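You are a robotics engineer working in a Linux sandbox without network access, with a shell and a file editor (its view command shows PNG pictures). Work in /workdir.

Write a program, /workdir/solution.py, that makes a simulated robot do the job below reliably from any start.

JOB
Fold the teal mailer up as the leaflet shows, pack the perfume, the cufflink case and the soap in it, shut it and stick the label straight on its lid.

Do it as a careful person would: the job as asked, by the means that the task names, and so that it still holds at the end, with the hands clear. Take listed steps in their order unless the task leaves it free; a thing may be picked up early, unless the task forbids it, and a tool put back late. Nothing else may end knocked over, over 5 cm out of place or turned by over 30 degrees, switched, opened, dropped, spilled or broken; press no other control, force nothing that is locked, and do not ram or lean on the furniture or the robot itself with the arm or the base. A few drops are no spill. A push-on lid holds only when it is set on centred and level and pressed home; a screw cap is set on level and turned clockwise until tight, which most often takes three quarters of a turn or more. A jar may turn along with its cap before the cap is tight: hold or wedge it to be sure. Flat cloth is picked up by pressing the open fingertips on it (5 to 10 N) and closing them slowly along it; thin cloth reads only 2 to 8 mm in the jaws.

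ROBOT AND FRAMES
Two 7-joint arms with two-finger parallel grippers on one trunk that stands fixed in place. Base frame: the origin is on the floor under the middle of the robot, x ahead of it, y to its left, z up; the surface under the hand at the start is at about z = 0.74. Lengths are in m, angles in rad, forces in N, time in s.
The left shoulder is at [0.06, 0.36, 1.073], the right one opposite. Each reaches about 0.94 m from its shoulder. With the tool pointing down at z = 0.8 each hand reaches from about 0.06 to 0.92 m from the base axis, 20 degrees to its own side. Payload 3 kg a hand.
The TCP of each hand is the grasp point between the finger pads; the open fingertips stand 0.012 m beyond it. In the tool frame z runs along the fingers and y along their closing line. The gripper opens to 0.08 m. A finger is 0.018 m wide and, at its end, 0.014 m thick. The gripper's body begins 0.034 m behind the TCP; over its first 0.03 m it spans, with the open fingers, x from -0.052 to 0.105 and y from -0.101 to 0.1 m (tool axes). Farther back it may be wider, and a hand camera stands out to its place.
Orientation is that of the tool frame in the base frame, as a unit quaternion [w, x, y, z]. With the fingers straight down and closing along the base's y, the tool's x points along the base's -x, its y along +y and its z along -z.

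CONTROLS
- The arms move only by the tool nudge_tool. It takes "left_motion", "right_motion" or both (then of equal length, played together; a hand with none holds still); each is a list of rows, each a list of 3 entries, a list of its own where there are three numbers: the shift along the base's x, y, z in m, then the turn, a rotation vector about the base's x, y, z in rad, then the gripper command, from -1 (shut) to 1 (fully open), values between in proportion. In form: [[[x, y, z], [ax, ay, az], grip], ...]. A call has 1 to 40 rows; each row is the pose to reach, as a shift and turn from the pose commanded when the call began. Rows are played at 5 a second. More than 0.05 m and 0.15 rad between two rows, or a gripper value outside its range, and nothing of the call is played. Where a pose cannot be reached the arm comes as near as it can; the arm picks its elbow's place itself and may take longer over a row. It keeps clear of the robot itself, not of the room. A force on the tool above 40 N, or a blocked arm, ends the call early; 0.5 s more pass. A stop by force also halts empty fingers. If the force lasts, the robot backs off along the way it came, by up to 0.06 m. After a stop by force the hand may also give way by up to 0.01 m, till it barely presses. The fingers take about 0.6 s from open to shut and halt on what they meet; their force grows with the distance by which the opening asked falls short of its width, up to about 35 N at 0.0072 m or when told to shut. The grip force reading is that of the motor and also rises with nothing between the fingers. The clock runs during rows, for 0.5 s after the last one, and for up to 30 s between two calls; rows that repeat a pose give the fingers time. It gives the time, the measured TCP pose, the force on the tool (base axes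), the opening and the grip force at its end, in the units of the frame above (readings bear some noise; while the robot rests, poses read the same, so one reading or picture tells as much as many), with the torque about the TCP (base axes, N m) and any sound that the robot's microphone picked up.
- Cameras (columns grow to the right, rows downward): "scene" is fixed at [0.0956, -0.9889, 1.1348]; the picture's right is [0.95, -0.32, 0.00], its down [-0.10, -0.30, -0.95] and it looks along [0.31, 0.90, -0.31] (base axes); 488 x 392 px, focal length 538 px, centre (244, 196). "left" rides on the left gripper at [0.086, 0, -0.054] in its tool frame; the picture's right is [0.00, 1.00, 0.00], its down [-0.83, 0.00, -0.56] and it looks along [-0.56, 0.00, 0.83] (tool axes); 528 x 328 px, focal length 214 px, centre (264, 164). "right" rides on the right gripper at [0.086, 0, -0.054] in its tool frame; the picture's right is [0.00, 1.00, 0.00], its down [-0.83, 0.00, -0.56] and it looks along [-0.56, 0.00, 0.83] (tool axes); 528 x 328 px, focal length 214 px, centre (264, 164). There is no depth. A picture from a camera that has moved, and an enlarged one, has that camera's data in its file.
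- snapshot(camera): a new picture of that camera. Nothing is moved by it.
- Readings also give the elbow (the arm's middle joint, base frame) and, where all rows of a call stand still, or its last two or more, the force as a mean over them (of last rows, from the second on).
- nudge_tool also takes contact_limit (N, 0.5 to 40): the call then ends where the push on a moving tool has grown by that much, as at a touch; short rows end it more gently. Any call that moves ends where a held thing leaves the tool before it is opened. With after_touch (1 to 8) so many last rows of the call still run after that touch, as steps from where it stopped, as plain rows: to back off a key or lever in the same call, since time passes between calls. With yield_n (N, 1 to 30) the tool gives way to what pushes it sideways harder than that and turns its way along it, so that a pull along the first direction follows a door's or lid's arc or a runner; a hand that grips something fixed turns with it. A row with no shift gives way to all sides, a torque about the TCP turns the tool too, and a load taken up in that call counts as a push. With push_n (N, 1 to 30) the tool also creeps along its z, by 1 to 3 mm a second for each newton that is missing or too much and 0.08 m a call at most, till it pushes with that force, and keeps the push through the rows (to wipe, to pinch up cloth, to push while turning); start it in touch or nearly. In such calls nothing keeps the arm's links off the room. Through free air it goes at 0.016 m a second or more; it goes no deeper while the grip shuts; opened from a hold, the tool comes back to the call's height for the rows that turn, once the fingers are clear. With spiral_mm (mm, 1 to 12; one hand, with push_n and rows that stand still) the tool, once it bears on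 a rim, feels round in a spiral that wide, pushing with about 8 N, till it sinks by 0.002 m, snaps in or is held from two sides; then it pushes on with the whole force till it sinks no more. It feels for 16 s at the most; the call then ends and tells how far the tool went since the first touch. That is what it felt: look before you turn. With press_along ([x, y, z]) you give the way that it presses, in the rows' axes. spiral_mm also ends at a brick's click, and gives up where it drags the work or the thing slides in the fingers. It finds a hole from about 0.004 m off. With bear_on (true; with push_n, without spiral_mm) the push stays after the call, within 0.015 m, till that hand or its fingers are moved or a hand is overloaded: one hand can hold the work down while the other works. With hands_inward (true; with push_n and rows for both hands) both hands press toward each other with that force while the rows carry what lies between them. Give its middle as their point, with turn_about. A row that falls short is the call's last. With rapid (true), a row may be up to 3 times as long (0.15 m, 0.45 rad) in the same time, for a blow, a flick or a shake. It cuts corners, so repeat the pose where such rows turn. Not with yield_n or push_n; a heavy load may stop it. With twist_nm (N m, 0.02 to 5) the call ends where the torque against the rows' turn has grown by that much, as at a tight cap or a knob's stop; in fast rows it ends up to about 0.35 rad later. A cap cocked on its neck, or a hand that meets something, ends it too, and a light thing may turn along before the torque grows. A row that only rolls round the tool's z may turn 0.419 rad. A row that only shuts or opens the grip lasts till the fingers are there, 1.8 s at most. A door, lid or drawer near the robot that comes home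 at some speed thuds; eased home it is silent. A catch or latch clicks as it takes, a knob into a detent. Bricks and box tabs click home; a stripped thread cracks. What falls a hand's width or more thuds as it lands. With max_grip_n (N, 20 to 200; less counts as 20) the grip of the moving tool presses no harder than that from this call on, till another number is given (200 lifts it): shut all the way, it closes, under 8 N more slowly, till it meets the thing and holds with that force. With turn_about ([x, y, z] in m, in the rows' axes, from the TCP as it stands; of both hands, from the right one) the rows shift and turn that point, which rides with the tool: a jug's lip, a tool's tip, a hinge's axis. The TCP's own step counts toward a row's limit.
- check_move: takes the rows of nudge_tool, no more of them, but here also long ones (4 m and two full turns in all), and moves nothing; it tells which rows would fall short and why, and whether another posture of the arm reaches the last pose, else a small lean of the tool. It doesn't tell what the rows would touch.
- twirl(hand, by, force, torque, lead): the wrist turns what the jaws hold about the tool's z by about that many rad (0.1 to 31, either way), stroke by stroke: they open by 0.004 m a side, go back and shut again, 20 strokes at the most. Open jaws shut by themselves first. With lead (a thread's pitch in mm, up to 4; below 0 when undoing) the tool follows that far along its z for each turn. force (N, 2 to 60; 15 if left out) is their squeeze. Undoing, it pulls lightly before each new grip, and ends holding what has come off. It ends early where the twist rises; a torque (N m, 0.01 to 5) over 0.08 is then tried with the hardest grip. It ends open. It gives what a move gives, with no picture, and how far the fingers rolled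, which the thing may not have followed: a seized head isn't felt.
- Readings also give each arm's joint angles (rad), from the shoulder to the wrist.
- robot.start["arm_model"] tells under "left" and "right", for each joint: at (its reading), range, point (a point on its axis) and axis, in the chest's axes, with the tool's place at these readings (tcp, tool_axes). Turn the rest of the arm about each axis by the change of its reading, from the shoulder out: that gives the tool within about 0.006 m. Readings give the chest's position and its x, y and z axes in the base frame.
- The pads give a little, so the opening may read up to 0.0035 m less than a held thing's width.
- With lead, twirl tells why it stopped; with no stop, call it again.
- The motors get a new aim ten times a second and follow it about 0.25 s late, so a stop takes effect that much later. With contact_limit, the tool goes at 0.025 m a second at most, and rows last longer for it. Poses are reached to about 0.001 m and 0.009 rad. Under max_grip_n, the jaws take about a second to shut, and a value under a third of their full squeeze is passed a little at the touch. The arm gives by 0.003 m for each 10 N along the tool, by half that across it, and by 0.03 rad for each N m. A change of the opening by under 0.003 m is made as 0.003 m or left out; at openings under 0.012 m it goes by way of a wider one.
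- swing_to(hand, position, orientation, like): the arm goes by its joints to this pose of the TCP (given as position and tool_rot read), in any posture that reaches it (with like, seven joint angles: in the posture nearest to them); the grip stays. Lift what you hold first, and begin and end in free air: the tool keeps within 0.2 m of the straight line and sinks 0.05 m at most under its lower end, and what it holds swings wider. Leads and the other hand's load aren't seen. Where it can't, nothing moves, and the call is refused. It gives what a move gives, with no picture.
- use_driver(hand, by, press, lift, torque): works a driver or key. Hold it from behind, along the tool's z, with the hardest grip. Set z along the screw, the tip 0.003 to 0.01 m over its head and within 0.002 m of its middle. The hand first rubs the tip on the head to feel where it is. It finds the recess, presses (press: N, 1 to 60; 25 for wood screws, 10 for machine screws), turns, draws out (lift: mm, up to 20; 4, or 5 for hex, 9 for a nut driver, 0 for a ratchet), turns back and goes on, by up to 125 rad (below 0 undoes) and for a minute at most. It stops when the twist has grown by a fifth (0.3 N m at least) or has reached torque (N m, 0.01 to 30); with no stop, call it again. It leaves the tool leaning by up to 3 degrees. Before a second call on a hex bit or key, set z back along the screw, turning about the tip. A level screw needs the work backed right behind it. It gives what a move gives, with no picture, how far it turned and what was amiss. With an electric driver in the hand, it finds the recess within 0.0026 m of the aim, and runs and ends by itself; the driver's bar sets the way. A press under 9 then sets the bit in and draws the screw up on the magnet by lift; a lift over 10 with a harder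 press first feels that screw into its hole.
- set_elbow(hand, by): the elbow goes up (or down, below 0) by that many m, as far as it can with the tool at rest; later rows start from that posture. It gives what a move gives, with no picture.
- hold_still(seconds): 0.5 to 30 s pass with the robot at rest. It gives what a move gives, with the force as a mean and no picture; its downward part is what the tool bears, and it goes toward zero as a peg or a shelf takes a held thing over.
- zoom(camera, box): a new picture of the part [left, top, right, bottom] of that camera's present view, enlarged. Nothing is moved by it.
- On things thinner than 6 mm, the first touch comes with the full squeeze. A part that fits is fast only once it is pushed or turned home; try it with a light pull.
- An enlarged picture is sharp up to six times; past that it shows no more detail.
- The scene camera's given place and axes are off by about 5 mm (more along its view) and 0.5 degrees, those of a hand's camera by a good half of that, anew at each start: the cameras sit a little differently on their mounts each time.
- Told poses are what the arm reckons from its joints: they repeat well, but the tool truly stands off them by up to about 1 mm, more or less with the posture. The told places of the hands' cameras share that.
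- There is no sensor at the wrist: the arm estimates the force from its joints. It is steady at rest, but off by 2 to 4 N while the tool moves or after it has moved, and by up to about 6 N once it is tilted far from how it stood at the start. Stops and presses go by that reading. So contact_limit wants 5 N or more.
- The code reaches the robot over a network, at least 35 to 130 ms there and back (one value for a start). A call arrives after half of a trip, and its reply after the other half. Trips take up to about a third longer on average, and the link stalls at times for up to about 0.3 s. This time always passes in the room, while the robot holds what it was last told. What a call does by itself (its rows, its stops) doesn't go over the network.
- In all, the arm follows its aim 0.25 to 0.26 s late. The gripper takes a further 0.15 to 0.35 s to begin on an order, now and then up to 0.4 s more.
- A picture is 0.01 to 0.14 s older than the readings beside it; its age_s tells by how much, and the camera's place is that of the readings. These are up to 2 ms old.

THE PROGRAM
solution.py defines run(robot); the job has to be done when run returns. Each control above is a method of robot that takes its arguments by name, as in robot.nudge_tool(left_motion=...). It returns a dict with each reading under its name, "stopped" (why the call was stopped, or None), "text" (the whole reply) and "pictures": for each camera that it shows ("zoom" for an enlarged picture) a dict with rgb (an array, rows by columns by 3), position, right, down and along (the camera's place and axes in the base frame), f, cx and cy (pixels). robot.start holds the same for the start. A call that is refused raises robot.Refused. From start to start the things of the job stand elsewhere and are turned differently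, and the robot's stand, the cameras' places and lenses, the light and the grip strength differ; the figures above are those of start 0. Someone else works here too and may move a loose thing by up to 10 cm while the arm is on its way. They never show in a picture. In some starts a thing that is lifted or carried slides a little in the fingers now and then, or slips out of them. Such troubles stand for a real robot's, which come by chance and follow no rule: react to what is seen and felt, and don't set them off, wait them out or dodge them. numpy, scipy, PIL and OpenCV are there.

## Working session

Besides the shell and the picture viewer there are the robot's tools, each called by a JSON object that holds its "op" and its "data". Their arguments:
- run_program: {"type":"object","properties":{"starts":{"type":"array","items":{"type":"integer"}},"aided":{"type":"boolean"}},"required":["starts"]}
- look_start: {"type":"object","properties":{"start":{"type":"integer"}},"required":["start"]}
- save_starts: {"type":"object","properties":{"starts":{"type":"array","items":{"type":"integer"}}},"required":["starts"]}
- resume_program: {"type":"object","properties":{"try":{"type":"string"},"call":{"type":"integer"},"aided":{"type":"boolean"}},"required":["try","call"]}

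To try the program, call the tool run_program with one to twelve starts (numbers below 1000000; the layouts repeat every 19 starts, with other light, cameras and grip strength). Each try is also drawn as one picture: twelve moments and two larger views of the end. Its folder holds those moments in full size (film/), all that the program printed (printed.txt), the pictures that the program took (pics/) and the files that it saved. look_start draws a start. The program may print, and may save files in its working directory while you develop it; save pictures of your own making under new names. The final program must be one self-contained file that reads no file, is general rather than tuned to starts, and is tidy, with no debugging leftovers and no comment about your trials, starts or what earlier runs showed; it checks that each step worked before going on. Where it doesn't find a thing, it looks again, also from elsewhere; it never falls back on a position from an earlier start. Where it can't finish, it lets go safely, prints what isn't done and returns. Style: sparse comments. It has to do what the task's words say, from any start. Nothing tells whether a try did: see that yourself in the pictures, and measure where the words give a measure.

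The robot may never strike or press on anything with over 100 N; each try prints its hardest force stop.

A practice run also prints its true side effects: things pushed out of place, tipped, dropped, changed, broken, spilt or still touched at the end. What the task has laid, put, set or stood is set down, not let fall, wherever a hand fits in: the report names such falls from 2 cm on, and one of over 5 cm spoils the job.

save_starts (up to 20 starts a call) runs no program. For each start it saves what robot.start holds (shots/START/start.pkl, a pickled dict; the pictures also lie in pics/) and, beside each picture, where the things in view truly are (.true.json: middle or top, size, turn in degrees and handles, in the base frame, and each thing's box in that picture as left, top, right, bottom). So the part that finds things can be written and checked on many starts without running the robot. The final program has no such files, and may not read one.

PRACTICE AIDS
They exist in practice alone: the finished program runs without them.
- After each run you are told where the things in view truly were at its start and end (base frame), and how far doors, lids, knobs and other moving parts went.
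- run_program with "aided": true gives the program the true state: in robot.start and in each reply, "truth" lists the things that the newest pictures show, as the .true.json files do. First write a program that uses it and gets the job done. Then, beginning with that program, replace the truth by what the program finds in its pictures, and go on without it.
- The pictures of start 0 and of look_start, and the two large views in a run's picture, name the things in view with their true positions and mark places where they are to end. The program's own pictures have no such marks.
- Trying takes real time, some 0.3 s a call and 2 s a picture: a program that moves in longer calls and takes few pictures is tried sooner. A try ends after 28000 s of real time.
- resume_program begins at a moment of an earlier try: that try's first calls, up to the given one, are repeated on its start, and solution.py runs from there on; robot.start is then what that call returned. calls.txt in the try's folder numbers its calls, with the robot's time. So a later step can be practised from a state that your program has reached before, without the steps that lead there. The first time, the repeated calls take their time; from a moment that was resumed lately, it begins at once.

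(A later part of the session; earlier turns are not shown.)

{"op": "resume_program", "data": {"try": "056_start6", "call": 126, "aided": true}}

```text
start 6: the program ran to its end; ended at 389 s after 16 calls; force stops 1, the hardest at 42 N; side effects: gift mailer lid is still touched; gift mailer flap is still touched; picture: runs/057_start6/film.png
truly, at the start (base frame, m): teal mailer middle [0.433, -0.085, 0.741], turned -94.0 degrees; perfume middle [0.56, 0.192, 0.751], turned -163.0 degrees; teal mailer inside top [0.437, -0.085, 0.743], turned -94.0 degrees; cufflink case middle [0.374, 0.243, 0.75], turned 105.0 degrees; soap middle [0.468, 0.248, 0.749], turned 98.0 degrees; label middle [0.567, -0.399, 0.815], turned -77.0 degrees; teal mailer left inner wall middle [0.446, 0.104, 0.741], turned to 0.0 degrees (shut 90.0, open 0.0); teal mailer left wall top middle [0.443, 0.071, 0.741], turned to 0.0 degrees (shut 90.0, open 0.0); teal mailer left back ear middle [0.528, 0.023, 0.741], turned to 0.0 degrees (shut 90.0, open 0.0); teal mailer left outer wall middle [0.441, 0.037, 0.741], turned to -0.0 degrees (shut 90.0, open 0.0); leaflet middle [0.808, 0.16, 0.873], turned -77.0 degrees; teal mailer right back ear middle [0.513, -0.204, 0.741], turned to 0.0 degrees (shut 90.0, open 0.0); teal mailer right outer wall middle [0.425, -0.206, 0.741], turned to -0.0 degrees (shut 90.0, open 0.0); teal mailer right wall top middle [0.422, -0.24, 0.741], turned to 0.0 degrees (shut 90.0, open 0.0); teal mailer left lid wing middle [0.618, 0.005, 0.741], turned to 0.0 degrees (shut 90.0, open 0.0); teal mailer right inner wall middle [0.42, -0.273, 0.741], turned to 0.0 degrees (shut 90.0, open 0.0)
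truly, at the end (base frame, m): teal mailer middle [0.523, -0.086, 0.741], turned -97.0 degrees; perfume middle [0.514, -0.021, 0.758], turned 180.0 degrees; teal mailer inside top [0.527, -0.086, 0.743], turned -97.0 degrees; cufflink case middle [0.522, -0.074, 0.753], turned 174.0 degrees; soap middle [0.515, -0.124, 0.752], turned 174.0 degrees; label middle [0.567, -0.399, 0.815], turned -77.0 degrees; teal mailer tuck flap middle [0.554, -0.09, 0.931], turned to 57.7 degrees (shut 90.0, open 0.0); teal mailer lid middle [0.579, -0.093, 0.86], turned to 0.7 degrees (shut 90.0, open 0.0); teal mailer left lid wing middle [0.566, -0.012, 0.86], turned to 91.6 degrees (shut 90.0, open 0.0); teal mailer right lid wing middle [0.547, -0.168, 0.86], turned to 92.1 degrees (shut 90.0, open 0.0); teal mailer left wall top middle [0.534, 0.001, 0.802], turned to 92.6 degrees (shut 90.0, open 0.0); teal mailer back wall middle [0.581, -0.093, 0.772], turned to 91.1 degrees (shut 90.0, open 0.0); teal mailer right wall top middle [0.513, -0.173, 0.802], turned to 93.3 degrees (shut 90.0, open 0.0); teal mailer left inner wall middle [0.533, -0.003, 0.772], turned to 86.7 degrees (shut 90.0, open 0.0); teal mailer left outer wall middle [0.534, 0.004, 0.772], turned to 89.6 degrees (shut 90.0, open 0.0); teal mailer front wall middle [0.465, -0.079, 0.772], turned to 90.2 degrees (shut 90.0, open 0.0)
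truly, parts that move: teal mailer left inner wall turns from 90 (shut) to 0 (open) degrees: 0 at the start, 0 to 99.4 on the way, 86.7 at the end; teal mailer left wall top turns from 90 (shut) to 0 (open) degrees: 0 at the start, 0 to 92.8 on the way, 92.6 at the end; teal mailer left back ear turns from 90 (shut) to 0 (open) degrees: 0 at the start, 0 to 0 on the way, 0 at the end; teal mailer left outer wall turns from 90 (shut) to 0 (open) degrees: -0 at the start, -0 to 89.6 on the way, 89.6 at the end; teal mailer right back ear turns from 90 (shut) to 0 (open) degrees: 0 at the start, 0 to 89.5 on the way, 89.5 at the end; teal mailer right outer wall turns from 90 (shut) to 0 (open) degrees: -0 at the start, -0 to 89.6 on the way, 89.6 at the end; teal mailer right wall top turns from 90 (shut) to 0 (open) degrees: 0 at the start, 0 to 93.5 on the way, 93.3 at the end; teal mailer left lid wing turns from 90 (shut) to 0 (open) degrees: 0 at the start, 0 to 161.2 on the way, 91.6 at the end
prepare left 0.11 0.26 [-2.4 -0.7  2.4  2.1  1.8  1.9  0.5] [-2.2 -0.9  2.2  2.1  1.9  2.1  0.6]
hold t=353.8 l:F=[-1,-1,2] w=0 r:F=[0,1,2] w=3 LLW=16 LWT=93 LOW=90 RLW=92 LIW=87 BW=90 RWT=93 RBE=90 RIW=86 M=504,-82,742,-97,0 
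40 t=355.6 l:F=[2,-1,3] w=0 r:F=[0,0,3] w=3 LLW=38 FW=90 
108 t=357.6 l:F=[0,1,3] w=44 r:F=[0,0,4] w=3 LLW=106 TF=1 LID=-1 
160 t=362.4 l:F=[-1,0,2] w=16 r:F=[0,-1,4] w=3 LLW=161 TF=2 LID=-2 M=502,-83,742,-97,0 
rel t=366.4 l:F=[0,-2,2] w=49 r:F=[-1,1,1] w=50 LLW=92 TF=1 LID=-1 
CALL 9
prepare left 0.27 0.16 [-2.1 -0.8  2.2  2.1  2.   2.   0.7] [-2.3 -0.7  2.4  2.1  1.9  1.9  0.6]
t90 t=375.3 l:F=[0,-2,2] w=2 r:F=[-1,1,0] w=50 TF=74 LID=12 BW=91 M=536,-87,744,-97,2 
rel t=378.1 l:F=[-1,-2,2] w=40 r:F=[-1,1,0] w=50 TF=36 LID=2 M=525,-85,741,-97,0 
CALL 14
t105 t=386.9 l:F=[0,0,4] w=59 r:F=[0,1,1] w=50 TF=43 
TROUBLE call 16 stopped in row 7 (left hand): the force on the tool passed its limit at 42 N (the readings are from after the stop); the commanded pose is now the measured one
```

```bash
cd /workdir; ls; ls dev
```

```text
dev
last
mk
pics
py
runs
shots
solution.py
start0
zs
core0.py
dbg.py
e1.py
e2.py
e3.py
e4.py
e5.py
e5_front.py
e6.py
e7.py
e8.py
geo.py
ls_starts.py
maps.py
model.py
mont.py
off.py
ops.py
rect.py
steps.py
steps2.py
```

```bash
cd /workdir; cat dev/core0.py; cat dev/dbg.py
```

```text
import re
import numpy as np
from scipy.spatial.transform import Rotation as Rot

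HANDS = ("left", "right")
TIP = 12.4


def rot(axis, deg):
    a = np.array({"x": (1, 0, 0), "y": (0, 1, 0), "z": (0, 0, 1)}[axis] if isinstance(axis, str) else axis, float)
    return Rot.from_rotvec(a / np.linalg.norm(a) * np.radians(deg)).as_matrix()


def sind(a):
    return np.sin(np.radians(a))


def cosd(a):
    return np.cos(np.radians(a))


def down(cam, *leans):
    """Fingers down, camera toward azimuth cam; each lean (azimuth, angle) tips the wrist that way."""
    R = rot("z", cam) @ np.diag([1.0, -1.0, -1.0])
    for az, ang in leans:
        R = rot((-sind(az), cosd(az), 0), ang) @ R
    return R


class Trouble(Exception):
    pass


class Pose:
    """TCP (mm), tool axes and jaw opening (mm)."""

    def __init__(self, p, R, w=0.0):
        self.p, self.R, self.w = np.array(p, float), R, w

    def shifted(self, d):
        return Pose(self.p + d, self.R, self.w)

    def up(self, dz):
        return self.shifted((0, 0, dz))

    def jaws(self, w):
        return Pose(self.p, self.R, w)

    def toward(self, o, t):
        v = Rot.from_matrix(o.R @ self.R.T).as_rotvec()
        return Pose(self.p + (o.p - self.p) * t, Rot.from_rotvec(v * t).as_matrix() @ self.R, self.w + (o.w - self.w) * t)

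    def gap(self, o):
        return np.linalg.norm(o.p - self.p), Rot.from_matrix(o.R @ self.R.T).magnitude()


class Frame:
    """A frame on the table; with side -1 its x is mirrored."""

    def __init__(self, o, yaw, side=1):
        self.o, self.yaw, self.side = np.array(o, float), yaw, side
        self.R = rot("z", yaw) @ np.diag([side, 1.0, 1.0])

    def facing(self, side):
        return Frame(self.o, self.yaw, side)

    def world(self, p):
        return np.asarray(p, float) @ self.R.T + self.o

    def local(self, p):
        return (np.asarray(p, float) - self.o) @ self.R

    def pose(self, p, R, w=0.0, at=(0, 0, 0)):
        """The pose that puts the tool point `at` (from the fingertips' middle) on the local point p."""
        p = np.asarray(p, float) - R @ (np.array(at, float) + (0, 0, TIP))
        return Pose(self.world(p), self.R @ R @ np.diag([1.0, self.side, 1.0]), w)


class Chain:
    """Kinematics of one arm, in mm."""

    def __init__(self, start, h):
        m = start["arm_model"][h]
        C, c = np.array(start["chest axes"]).T, np.array(start["chest position"])
        self.at, self.range = np.array(m["at"]), np.array(m["range"])
        self.point = (np.array(m["point"]) @ C.T + c) * 1000
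        self.axis = np.array(m["axis"]) @ C.T
        self.axis /= np.linalg.norm(self.axis, axis=1)[:, None]
        self.tcp, self.R = (C @ m["tcp"] + c) * 1000, C @ np.array(m["tool_axes"]).T

    def forward(self, q):
        R, t, points, axes = np.eye(3), np.zeros(3), [], []
        for p, a, Q in zip(self.point, self.axis, Rot.from_rotvec(self.axis * (q - self.at)[:, None]).as_matrix()):
            points.append(R @ p + t)
            axes.append(R @ a)
            t, R = t + R @ (p - Q @ p), R @ Q
        return R @ self.tcp + t, R @ self.R, np.array(points), np.array(axes)

    def follow(self, q, pose, steps=3):
        q = np.array(q, float)
        for _ in range(steps):
            p, R, points, axes = self.forward(q)
            J = np.vstack([np.cross(axes, p - points).T / 300, axes.T])
            e = np.r_[(pose.p - p) / 300, Rot.from_matrix(pose.R @ R.T).as_rotvec()]
            q += J.T @ np.linalg.solve(J @ J.T + 1e-3 * np.eye(6), e)
        return q

    def margin(self, q):
        return np.minimum(q - self.range[:, 0], self.range[:, 1] - q)

    def trace(self, q, path):
        """The joint angles along a path, as the arm would pick them."""
        a, out = Pose(*self.forward(q)[:2]), []
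        for b in path:
            n = int(max(np.array(a.gap(b)) / (40, 0.15))) + 1
            for i in range(n):
                q = self.follow(q, a.toward(b, (i + 1) / n), 2)
                out.append(q)
            a = b
        return np.array(out)

    def postures(self, q, n=5, step=0.35):
        """Other joint angles that leave the tool where it is."""
        pose, out = Pose(*self.forward(q)[:2]), []
        for sign in (1, -1):
            x, way = q, None
            for _ in range(n):
                p, _, points, axes = self.forward(x)
                v = np.linalg.svd(np.vstack([np.cross(axes, p - points).T / 300, axes.T]))[2][-1]
                way = v * (sign if way is None else np.sign(v @ way))
                x = self.follow(x + step * way, pose)
                out.append(x)
        return out


class Arms:
    def __init__(self, robot):
        self.robot, self.last = robot, robot.start
        self.cmd = {h: self.measured(h) for h in HANDS}
        self.chain = {h: Chain(robot.start, h) for h in HANDS}

    def joints(self, h):
        return np.array(self.last[h + "_joint angles"])

    def route(self, h, a, b, n=6):
        """Poses from a to b that lean the tool directly and roll it the way its last joint allows."""
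        lean = Rot.align_vectors([b.R[:, 2]], [a.R[:, 2]])[0].as_rotvec()
        short = np.degrees(Rot.from_matrix((Rot.from_rotvec(lean).as_matrix() @ a.R).T @ b.R).as_rotvec()[2])
        q = self.joints(h)
        sense = np.sign(self.chain[h].axis[6] @ self.chain[h].R[:, 2])
        wound = q[6] + q[4] * np.cos(q[5]) - self.chain[h].range[6].mean()
        roll = min((short, short - 360 * np.sign(short)), key=lambda r: abs(wound + sense * np.radians(r)))
        n = int(max(np.linalg.norm(b.p - a.p) / 40, np.hypot(np.linalg.norm(lean), np.radians(roll)) / 0.135)) + 1
        return [Pose(a.p + (b.p - a.p) * t, Rot.from_rotvec(lean * t).as_matrix() @ a.R @ rot("z", roll * t), b.w)
                for t in np.arange(1, n + 1) / n]

    def measured(self, h):
        w, x, y, z = self.last[h + "_tool_rot"]
        return Pose(np.array(self.last[h + "_position"]) * 1000, Rot.from_quat([x, y, z, w]).as_matrix(),
                    min(80.0, max(0.0, self.last[h + "_width"] * 1000)))

    def force(self, h):
        return np.array(self.last.get(h + "_mean force", self.last[h + "_wrist_force"]))

    def rows(self, h, poses):
        c = self.cmd[h]
        return [[((q.p - c.p) / 1000).tolist(), Rot.from_matrix(q.R @ c.R.T).as_rotvec().tolist(),
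                 float(np.clip(q.w / 40 - 1, -1, 1))] for q in poses]

    def move(self, paths, step=40.0, turn=0.14, carrying=False, **opts):
        paths = {h: p if isinstance(p, list) else [p] for h, p in paths.items()}
        n = max(len(p) for p in paths.values())
        paths = {h: [self.cmd[h]] + p + p[-1:] * (n - len(p)) for h, p in paths.items()}
        fine = {h: [] for h in paths}
        for i in range(n):
            gaps = np.array([p[i].gap(p[i + 1]) for p in paths.values()])
            k = max(1, int(np.ceil((gaps / (step, turn)).max() - 1e-6)))
            for h, p in paths.items():
                fine[h] += [p[i].toward(p[i + 1], (j + 1) / k) for j in range(k)]
        i, total = 0, len(next(iter(fine.values())))
        while i < total:
            part = {h: f[i:i + 40] for h, f in fine.items()}
            self.last = self.robot.nudge_tool(**{h + "_motion": self.rows(h, f) for h, f in part.items()}, **opts)
            why, short = self.last["stopped"] or "", "out of reach" in self.last["text"]
            row = re.search(r"stopped in row (\d+)", self.last["text"])
            for h, f in part.items():
                self.cmd[h] = f[min(int(row[1]), len(f)) - 1 if row else -1]
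            for h in HANDS:
                now = self.measured(h).jaws(self.cmd[h].w)
                off = now.gap(self.cmd[h])[0] > 1.3 + 1.0 * max(0, np.linalg.norm(self.force(h)) - 1.5)
                if off or short or why:
                    if off and not (short or why): print('resync',h,np.round(now.p-self.cmd[h].p,1))
                    self.cmd[h] = now
            if "left the tool" in why and not carrying:
                print('(left the tool)')
                i += max(1, int(row[1]) - 1) if row else 40
            elif short or (why and not carrying and "contact_limit" not in opts):
                raise Trouble(extra(self.last))
            elif why:
                return False
            else:
                i += 40
        return True

    def prepare(self, h, path):
        """In free air, take a posture from which the path stays inside the joints' ranges."""
        chain, now = self.chain[h], self.joints(h)

        def worth(q):
            Q = chain.trace(q, path)
            return min(0.5, np.delete(chain.margin(Q), 3, 1).min()) - 0.1 * np.abs(Q[:, 4]).max() - 0.05 * np.linalg.norm(q - now)

        stay = worth(now)
        if stay < 0.3:
            score, q = max(((worth(q), q) for q in chain.postures(now)), key=lambda s: s[0])
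            print('prepare',h,round(stay,2),round(score,2),np.round(now,1),np.round(q,1))
            if score > stay + 0.08:
                self.swing(h, self.cmd[h], like=q.tolist())

    def swing(self, h, q, **kw):
        x, y, z, w = Rot.from_matrix(q.R).as_quat()
        self.last = self.robot.swing_to(hand=h, position=(q.p / 1000).tolist(), orientation=[w, x, y, z], **kw)
        self.cmd[h] = q.jaws(self.cmd[h].w)

KNOWN=('stops so far','enlarged','time_s','left_','right_','chest','left joints allow','right joints allow')
def extra(r):
    return ' | '.join(l for l in r['text'].split('\n') if not l.startswith(KNOWN))
def truth(r):
    return {t['name'].replace('teal mailer ',''):t for t in r.get('truth',[])}
def ab(n): return ''.join(w[0] for w in n.split()).upper() if n!='lid' else 'LID'
_seen={}
def angles(r):
    T=truth(r);m=T.get('teal mailer');v={ab(n):round(t['now']) for n,t in T.items() if 'now' in t}
    s=' '.join(f"{n}={a}" for n,a in v.items() if abs(a-_seen.get(n,0))>=1);_seen.update(v)
    if m:
        M=np.r_[np.array(m['centre'])*1000,m['yaw'],m['tilt']]
        if np.abs(M-_seen.get('M',0)).max()>1.5: _seen['M']=M;s+=' M='+','.join(f'{x:.0f}' for x in M)
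    return s
def tframe(r):
    m=truth(r)['teal mailer'];return Frame([m['centre'][0]*1000,m['centre'][1]*1000,740],m['yaw'])
def log(A,tag,hands=HANDS):
    s=f"{tag} t={A.last['time_s']}"
    for h in hands:
        m=A.measured(h);c=A.cmd[h]
        s+=f" {h[0]}:F={np.round(A.force(h)).astype(int).tolist()} w={m.w:.0f}"
    print(s.replace(', ',','),angles(A.last),extra(A.last))
def zoomat(A,X,r_mm,cam='scene'):
    if cam=='scene':
        if not hasattr(A,'sc'): A.sc=(A.robot.start['pictures'].get('scene') or A.robot.snapshot(camera='scene')['pictures']['scene'])
        p=A.sc
    else: p=A.robot.snapshot(camera=cam)['pictures'][cam]
    d=np.array(X)/1000-p['position'];z=d@p['along'];u=np.array([d@p['right'],d@p['down']])/z*p['f']+[p['cx'],p['cy']]
    H,W=p['rgb'].shape[:2];r=min(r_mm/1000/z*p['f'],H/2-1);rx=r*W/H
    u=np.clip(u,[rx,r],[W-rx,H-r])
    return A.robot.zoom(camera=cam,box=[int(u[0]-rx),int(u[1]-r),int(u[0]+rx),int(u[1]+r)])
def ease(q,hs=(25,10,4,1.5,0)): return [q.up(h) for h in hs]
def peek(A,X,r,cam='scene'):
    A.last['truth']=zoomat(A,X,r,cam).get('truth',[])
class Rec:
    def __init__(s,r): s.r=r;s.start=r.start;s.Refused=r.Refused;s.n=0;s.f=open('replies.txt','w')
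    def __getattr__(s,k):
        def f(**kw):
            s.n+=1;o=getattr(s.r,k)(**kw);s.f.write(f'== {s.n} {k}\n'+o.get('text','')+'\n');s.f.flush();return o
        return f
def run(robot):
    robot=Rec(robot);A=Arms(robot)
    try: main(A,robot)
    except Trouble as e: print('TROUBLE call',robot.n,e)
```

```bash
cd /workdir; cat dev/ops.py dev/steps.py dev/steps2.py dev/e8.py
```

```text
def pry(F, hinge, y, r, w=0.0, top=30):
    """A finger's flat side bears on a flap's edge and carries it up."""
    P = lambda x, z: F.pose((x, y, z), down(-90), w, (0, 13.6 + w / 2, 0))
    return ([P(hinge + r + 8, z) for z in (30, 12, 4, 1, 0)] + [P(hinge + r, 0)]
            + [P(hinge + (r - 5 + a / 30) * cosd(a), (r - 5 + a / 30) * sind(a)) for a in (0, 0, 3, 8, 15, 22, 30, 40, 49, 58) if a <= top])


def behind(F, rows):
    return [F.pose((x, 59 + r * cosd(a) + 14 * sind(a), r * sind(a) - 14 * cosd(a)), down(180 + az, (az, lean)))
            for a, r, x, az, lean in rows]


BACK1 = ((21, 120, 83, 0, 67), (30, 115, 83, 0, 74), (45, 110, 83, 0, 78), (60, 100, 83, 3, 78), (75, 90, 82, 14, 75),
         (90, 78, 80, 28, 70), (104, 68, 76, 40, 65))
BACK2 = ((45, 105, 83, 0, 78), (60, 100, 83, 3, 78), (75, 90, 82, 14, 75), (90, 78, 80, 28, 70), (105, 66, 76, 40, 62),
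         (120, 56, 70, 45, 50), (132, 52, 64, 45, 40), (143, 50, 62, 45, 35), (151, 50, 60, 45, 31), (158, 50, 58, 45, 28))


def back_path(F):
    return pry(F, 80, 190, 51, top=58) + [F.pose(p, down(cam, (0, lean))) for *p, cam, lean in (
        (150, 190, 35, -100, 5), (150, 180, 10, 180, 42), (126, 175, 7, 180, 42), (112, 205, 10, 180, 48), (98, 170, 14, 180, 54),
        (90, 205, 17, 180, 58), (84, 180, 21, 180, 61))]


def press(q, by=9):
    return [q.up(h) for h in (25, 10, 4, 1.5, 0, -3, -6, -9, -12) if h >= -by]


EARS = {1: ((-48, 44, 0, 0, 40), (-24, 43, 0, 0, 42), (0, 42, 0, 0, 43), (20, 42, 0, 0, 44), (40, 42, 0, 0, 45), (58, 42, -6, -5, 45), (74, 42, -22, -15, 42),
            (88, 42, -40, -25, 34), (102, 43, -58, -35, 24), (116, 44, -72, -45, 18), (128, 46, -84, -55, 15), (139, 48, -90, -65, 15)),
        -1: ((-50, 44, -100, 0, 0), (-25, 42, -100, -70, 4), (0, 40, -100, -70, 10), (20, 40, -100, -60, 12), (40, 40, -100, -45, 12), (58, 40, -96, -30, 12),
             (74, 39, -90, -15, 12), (88, 39, -82, 0, 12), (102, 39, -72, 10, 12), (116, 41, -62, 20, 12), (128, 43, -54, 30, 12),
             (139, 45, -48, 40, 12))}


def ear_path(F, end):
    """One corner of the shut fingers swings an ear in; end is 1 at the back and -1 at the front."""
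    Q = rot("x", -3 * end)
    path = []
    for a, r, cam, az, lean in EARS[end]:
        p = (87.5, 59 * end, 0) + Q @ (r * cosd(a) + 1.5 * sind(a), end * (1.5 * cosd(a) - r * sind(a)), 33)
        path.append(F.pose(p, down(cam, (az, lean)), 0, (-8, 13.6, 0)))
    return path


def pinch_pose(F):
    return F.pose((-52, -59, 42), down(180, (180, 36)), 0)


def side_pry(F):
    P = lambda x, z: F.pose((x, -2, z), down(-90), 0, (0, 13.6, 0))
    path = [P(226, z) for z in (30, 12, 4, 1, 0)] + [P(217.5, 0)]
    path += [P(155 + (57.5 + a / 30) * cosd(a), (57.5 + a / 30) * sind(a)) for a in (0, 0, 3, 8, 15, 22, 30, 42, 54, 66, 78, 90, 96)]
    return path + [P(170, 64), P(200, 70)]


def inner_point(a, b, r, off=1.5):
    """A point on the inner wall's outer face, with the outer wall raised by a and the inner one by b."""
    top = a + max(0.14 * (b - a), 0.75 * (b - a) - 55)
    return (90.7 + 61.3 * cosd(a) + 6.5 * cosd(top) + r * cosd(b) + off * sind(b), -2,
            1.5 + 61.3 * sind(a) + 6.5 * sind(top) + r * sind(b) - off * cosd(b))


def side_lift(F):
    P = lambda a, b, r, w: F.pose(inner_point(a, b, r, 0), down(-90, (0, 90 - b)), w)
    path = [P(0, 56, 85, 48), P(0, 56, 60, 48), P(0, 58, 40, 48), P(0, 58, 40, 0)]
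    path += [P(a, 58 + 0.46 * a, 40, 0) for a in (8, 20, 32, 44, 56, 68, 80, 84)]
    return path + [P(84, 97, 40, 40), P(70, 90, 76, 60)]


def side_raise(F):
    """With the inner wall between the open jaws, the outer finger stands the outer wall up."""
    P = lambda a, lean, w=80: F.pose((90.7 + 53 * cosd(a) + 1.5 * sind(a), -2, 1.5 + 53 * sind(a) - 1.5 * cosd(a)),
                                     down(-90, (0, lean)), w, (0, -w / 2, 0))
    return ([P(18, 42).shifted(F.R @ d) for d in ((70, 0, 70), (35, 0, 30))]
            + [P(18, 42), P(36, 44), P(54, 48), P(72, 52), P(88, 58), P(88, 58, 66), P(88, 57, 52), P(88, 55, 40)])


def side_shut(F):
    """The outer finger backs the outer wall while the inner one rolls the inner wall down."""
    path = []
    for b, r, lean in ((150, 13, 50), (172, 16, 37), (190, 20, 26), (210, 25, 14), (228, 30, 5), (243, 35, 0), (255, 40, 0), (262, 42, 0)):
        p = inner_point(90, b, r)
        w = (92.6 - p[0]) / cosd(lean)
        path.append(F.pose(p, down(-90, (0, lean)), w, (0, w / 2, 0)))
    return path
def hands(F): return ('left','right') if F.side<0 else ('right','left')
def see(A,side):
    if 'teal mailer' not in truth(A.last): peek(A,(500,0,740),400)
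    return tframe(A.last).facing(side)
def back1(A,F):
    W,H=hands(F)
    P=back_path(F);h=F.pose((-70,-30,3),down(-90),80)
    A.move({W:A.route(W,A.cmd[W],P[0].up(60)),H:A.route(H,A.cmd[H],h.up(80))})
    A.move({W:P[:5],H:press(h,6)+[h.up(-8)]})
    A.move({W:P[5:-5]});log(A,'pry')
    A.move({W:P[-5:]},step=10);log(A,'roll',[W])
    A.move({W:behind(F,BACK1)},step=15);log(A,'b',[W])
    A.move({W:behind(F,BACK2[3::-1]+((35,110,160,0,60),))},step=25)
    A.move({H:[h,h.up(25)],W:A.cmd[W].up(70)});log(A,'off')
def front(A,F,top=154):
    W,H=hands(F)
    h=F.pose((-92,31,3),down(110),80)
    P = lambda y, z, lean=0, x=22: F.pose((x, y, z), down(0, (0, lean)), 0, (0, -13.6, 0))
    A.move({W:A.route(W,A.cmd[W],F.pose((200,-100,130),down(0)))+[P(-128,90)],H:A.route(H,A.cmd[H],h.up(30))})
    A.move({W:[P(-128,z) for z in(30,12,4,1,-1.5)],H:press(h,6)+[h.up(-8)]});log(A,'hold')
    z0=A.measured(W).p[2]-P(0,0).p[2]+.4
    A.move({W:[P(y,z0) for y in(-128,-128,-124,-120,-118.5,-117,-115.5)]})
    r=-((A.measured(W).p-P(-59,0).p)@F.R)[1]
    A.move({W:[P(-59-(r-3.4-a/9)*cosd(a),z0+(r-3.4-a/9)*sind(a)) for a in(0,3,9,17,26,34)]});log(A,'pry')
    A.move({W:[P(-120,22),P(-126,10),P(-126,3),P(-124,z0)]+[P(-59-r+d,z0) for d in(0,1.5,3,4.5)]})
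    y0=((A.measured(W).p-P(0,0).p)@F.R)[1]+58.5;print(np.round([z0,r,y0],1))
    A.move({W:[P(y0-59*cosd(a)+i,59*sind(a)-o) for a,i,o in((12,4,8),(18,4,8),(26,4,8),(36,3,8),(48,2,8),(58,0,9))]});log(A,'pry2')
    A.move({W:[P(-112,36),P(-124,22,0,45),P(-124,12,0,72),P(-121,8,0,72)]})
    A.move({W:[P(y0 - 59 * cosd(a), 59 * sind(a) - 11, max(0, a - 40) / 2,72) for a in (22, 35, 48, 62, 76, 90)]},step=12);log(A,'90')
    if _seen['FW']<60: raise Trouble('front')
    Q=lambda a:P(y0-47*cosd(a),47*sind(a)+2,25,72)
    A.move({W:[Q(a) for a in(104,118,130,140,148,top)]},step=12);log(A,'top',[W])
    A.move({W:[Q(top)]*25});log(A,'held',[W]);print(np.round((A.measured(W).p-Q(top).p)@F.R,1))
    A.move({W:[Q(b) for b in(140,120,100,85,75)]+[Q(75).up(60)]},step=20)
    A.move({H:[h,h.up(80)]});log(A,'off')
def back2(A,F):
    W,H=hands(F)
    h=F.pose((-203,0,3),down(180),76);B=behind(F,((35,110,170,0,66),(33,110,95,0,74))+BACK2)
    A.move({H:A.route(H,A.cmd[H],h.up(80)),W:A.route(W,A.cmd[W],F.pose((230,60,130),down(180,(0,40))))})
    A.prepare(W,B)
    A.move({H:press(h,6)+[h.up(-8)],W:B[0]})
    A.move({W:B[1:]},step=15);log(A,'B',[W])
    A.move({W:B[-1:]*25});log(A,'held');print(np.round((A.measured(W).p-B[-1].p)@F.R,1))
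    A.move({W:B[-2:4:-1]+behind(F,((72,80,110,20,68),(70,90,190,10,60)))},step=25)
    A.move({H:[h,h.up(5)]});log(A,'rel')
def ears(A,F):
    W,H=hands(F)
    P=ear_path(F,1);out=F.R@(25,0,50)
    A.move({W:A.route(W,A.cmd[W],P[0].shifted(out).up(40))});A.prepare(W,P)
    A.move({W:[P[0].shifted(out/2),P[0]]})
    A.move({W:P[1:]+P[-1:]*6},step=12);log(A,'be',[W])
    A.move({W:P[-2:4:-1]+[P[5].shifted(F.R@(25,0,0)),P[5].shifted(F.R@(45,0,50))]},step=20);log(A,'rel',[W])
    P=ear_path(F,-1)
    A.move({W:[P[0].up(70).shifted(F.R@(30,0,0)),P[0].up(40),P[0]]})
    A.move({W:P[1:]+P[-1:]*6},step=12);log(A,'fe',[W])
    A.move({W:P[-2:4:-1]+[P[5].shifted(F.R@(10,0,0)),P[5].shifted(F.R@(20,0,60))]},step=20);log(A,'rel')
def feel(A,W,T,r):
    A.move({W:[T(r+9,z) for z in(30,12,4,1,-1.5)]})
    z0=A.measured(W).p[2]-T(0,0).p[2]+.5
    A.move({W:[T(r+d,z0) for d in(9,9,4.5,1,-1,-2.5,-4)]})
    e=(A.measured(W).p-T(0,0).p)@(T(1,0).p-T(0,0).p);print('feel',round(z0,1),round(e,1))
    return e,z0
def side(A,F):
    W,H=hands(F);P=side_pry(F)
    A.move({W:A.route(W,A.cmd[W],P[0].up(50))});A.prepare(W,P+side_lift(F)+side_raise(F));print('CALL',A.robot.n)
    T=lambda x,z:F.pose((x,-2,z),down(-90),0,(0,13.6,0))
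    r,z0=feel(A,W,T,217.5);r-=155
    A.move({W:[T(155+(r-3.6+a/50)*cosd(a),z0+(r-3.6+a/50)*sind(a)) for a in(0,3,8,15,22,30,42,54,66,78,90,96)]+[T(170,64),T(200,70)]});log(A,'pry')
    A.move({W:side_lift(F)},step=15);log(A,'lift')
    P=side_raise(F)
    A.move({W:P[:2]})
    A.move({W:P[2:4]},step=12);log(A,'under')
    A.move({W:P[4:]},step=12);log(A,'raised');print('CALL',A.robot.n)
    A.move({W:side_shut(F)[:2]},step=8);log(A,'s1');print('CALL',A.robot.n)
def stand(A,F,first=True):
    W,H=hands(F);g=A.cmd[H].up(3)
    Q=lambda a,r=205:F.pose((-55,59+r*cosd(a)+1.5,r*sind(a)),down(180,(180,36)),0,(0,-13.6,0))
    A.move({H:[g,g.jaws(36),g.jaws(36).up(40).shifted(F.R@(-20,-5,0))]});log(A,'free')
    if not first: return
    A.move({H:[F.pose((-75,-60,260),down(180,(180,36))),Q(66,295),Q(52)]})
    A.move({H:[Q(a) for a in(65,75,85,92)]},step=15);log(A,'stand')
def shut(A,F):
    W,H=hands(F)
    Q=lambda z,w:F.pose((87.5,-2,z),down(-90),w)
    A.move({W:side_shut(F)[2:5]},step=6);log(A,'228',[W])
    A.move({W:side_shut(F)[5:]+[Q(22,13)]},step=6);log(A,'rolled',[W])
    A.move({W:[Q(z,13) for z in(20,18,16)]+[Q(16,8.7)]*3+[Q(z,8.7) for z in(14,12)]});log(A,'click',[W])
    A.move({W:[Q(z,8.7) for z in(10,8,8,8)]});log(A,'home',[W])
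    A.move({W:[Q(19,8.7)]})
    A.move({W:[Q(19,30),Q(100,30)]});log(A,'up',[W])
def pinch(A,F):
    W,H=hands(F)
    g=pinch_pose(F)
    A.move({H:A.route(H,A.cmd[H],g.jaws(36).up(55))+[g.jaws(36),g,g,g,g,g.up(-1.5),g.up(-3)]});log(A,'pinch')
def unpinch(A,F):
    W,H=hands(F);g=A.cmd[H].up(3)
    A.move({H:[g,g.jaws(36),g.jaws(36).up(70)]});log(A,'unpinch')
GOODS={'soap':(52,36,18,50),'cufflink case':(50,40,20,-3),'perfume':(80,30,22,-53)}
def pack(A,F):
    W='left'
    A.move({'right':F.pose((230,-20,200),down(-90),30)})
    for n,(L,B,Hh,x) in GOODS.items():
        peek(A,(480,220,740),300)
        if n not in truth(A.last): A.last['truth']=A.robot.snapshot(camera='left')['truth']
        t=truth(A.last)[n];yaw=(t['yaw']+90)%180+90
        G=Frame([t['centre'][0]*1000,t['centre'][1]*1000,740],yaw)
        g=G.pose((0,0,Hh-10),down(0),B+24)
        A.move({W:A.route(W,A.cmd[W],g.up(100))+[g.up(20),g,g]})
        A.move({W:[g.jaws(0)]},max_grip_n=20);log(A,'grip',[W])
        d=F.pose((x,0,Hh+2.5),down(-90),0)
        A.move({W:[g.jaws(0).up(85),d.up(75).shifted(F.R@(-200,-30,0)),d.up(75).shifted(F.R@(0,-20,0)),d.up(66)]},carrying=True);A.move({W:d},step=6);log(A,'down',[W])
        A.move({W:[d.jaws(B+5),d.jaws(B+5).up(85)]},max_grip_n=200)
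def wing(A,F):
    W,H=hands(F)
    g=F.pose((18,60,208),down(180,(180,32)))
    N=lambda x,y,w:F.pose((x,y,122),down(180,(0,85)),w,(0,-w/2,0))
    P=[N(124,72,0).shifted(F.R@(0,14,0))]
    P+=[N(79.5+r*cosd(a)+1.5*sind(a),60-r*sind(a)+1.5*cosd(a)+o,w) for a,r,o,w in((0,43,13.5,0),(20,44,13.5,0),(40,45,13.5,0),(60,46,13.5,20),(78,47,13.5,40),(92,47,13.5,44),(108,35,0,44),(124,36,0,36),(140,37,0,27),(152,37,0,20),(160,37,0,15))]
    A.move({H:A.route(H,A.cmd[H],F.pose((-200,-30,280),down(180,(180,30)),50)),W:A.route(W,A.cmd[W],F.pose((230,0,260),down(-90,(0,30))))})
    A.move({H:[g.jaws(50).up(60)],W:A.route(W,A.cmd[W],N(200,40,0).up(40))})
    A.prepare(W,P)
    A.move({H:[g.jaws(50),g,g,g,g,g.up(-2)],W:[P[0].shifted(F.R@(40,0,0))]*5+[P[0]]});log(A,'hold')
    A.move({W:P[1:4]},step=10);log(A,'40')
    A.move({W:P[4:8]},step=10);log(A,'108')
    A.move({W:P[8:]+P[-1:]*15},step=6);log(A,'160')
    A.move({W:[N(44,36,40),N(60,26,50),N(130,26,50)]},step=20)
    A.move({H:[g,g.jaws(50),g.jaws(50).up(60)]});log(A,'rel')
def tuck(A,F):
    W,H=hands(F)
    S=lambda a,w,x=58:F.pose((x,60-36*sind(a),177+36*cosd(a)),rot('x',a)@down(180,(0,90)),w)
    A.move({H:F.pose((-260,-40,260),down(180,(180,20)),50),W:[A.cmd[W].up(40),S(0,50,125)]})
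    P=[S(0,50),S(0,0)]+[S(a,0) for a in range(10,91,10)]
    A.prepare(W,P)
    A.move({W:P});log(A,'t90')
    A.move({W:[S(70,0),S(50,0),S(50,40),S(50,40,125)]});log(A,'rel')
    def N(a,w=None,d=42):
        y=60-d*sind(a)+1.5*cosd(a);w=w if w is not None else 62-y
        return F.pose((10,y,177+d*cosd(a)+1.5*sind(a)),down(0),w,(0,w/2,0))
    A.move({W:A.route(W,A.cmd[W],F.pose((150,20,270),down(-90,(0,20)),60))})
    A.move({W:A.route(W,A.cmd[W],N(46,70).up(45))});print('CALL',A.robot.n)
    A.move({W:[N(46,70),N(65,70),N(85,66),N(105,58)]},step=8);log(A,'t105')
    A.move({W:[N(120,46),N(135),N(150),N(162)]},step=6);log(A,'t162')
    q=F.pose((10,58,136),down(0),0)
    A.move({W:[q]*16});log(A,'t180')
    A.move({W:[N(150),N(120,50),N(100,70,50),N(90,70,56).up(40)]},step=12);log(A,'rel');print('CALL',A.robot.n)
def close(A,F):
    W,H=hands(F)
    C=lambda a,r:F.pose((0,59-r*sind(a),62.5+r*cosd(a)+1.5*sind(a)),down(0),0,(0,6,0))
    A.move({W:[C(0,150),C(0,150),C(0,125),C(0,119),C(0,116),C(0,113.5)]});log(A,'c0')
    for L in((10,20,35,50),(58,66,75),(84,90),(92,94)):
        A.move({W:[C(a,113.5) for a in L]},step=6);log(A,f'c{L[-1]}',[W])
        if A.force(W)[2]>20: break
    peek(A,F.world((0,0,60)),110,W)
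    A.move({W:A.cmd[W].up(90)},step=12);log(A,'up')
    peek(A,F.world((0,0,60)),130);log(A,'end')
def main(A,robot):
    wing(A,see(A,-1));print('CALL',robot.n)
    tuck(A,see(A,-1))
    close(A,see(A,-1))
```

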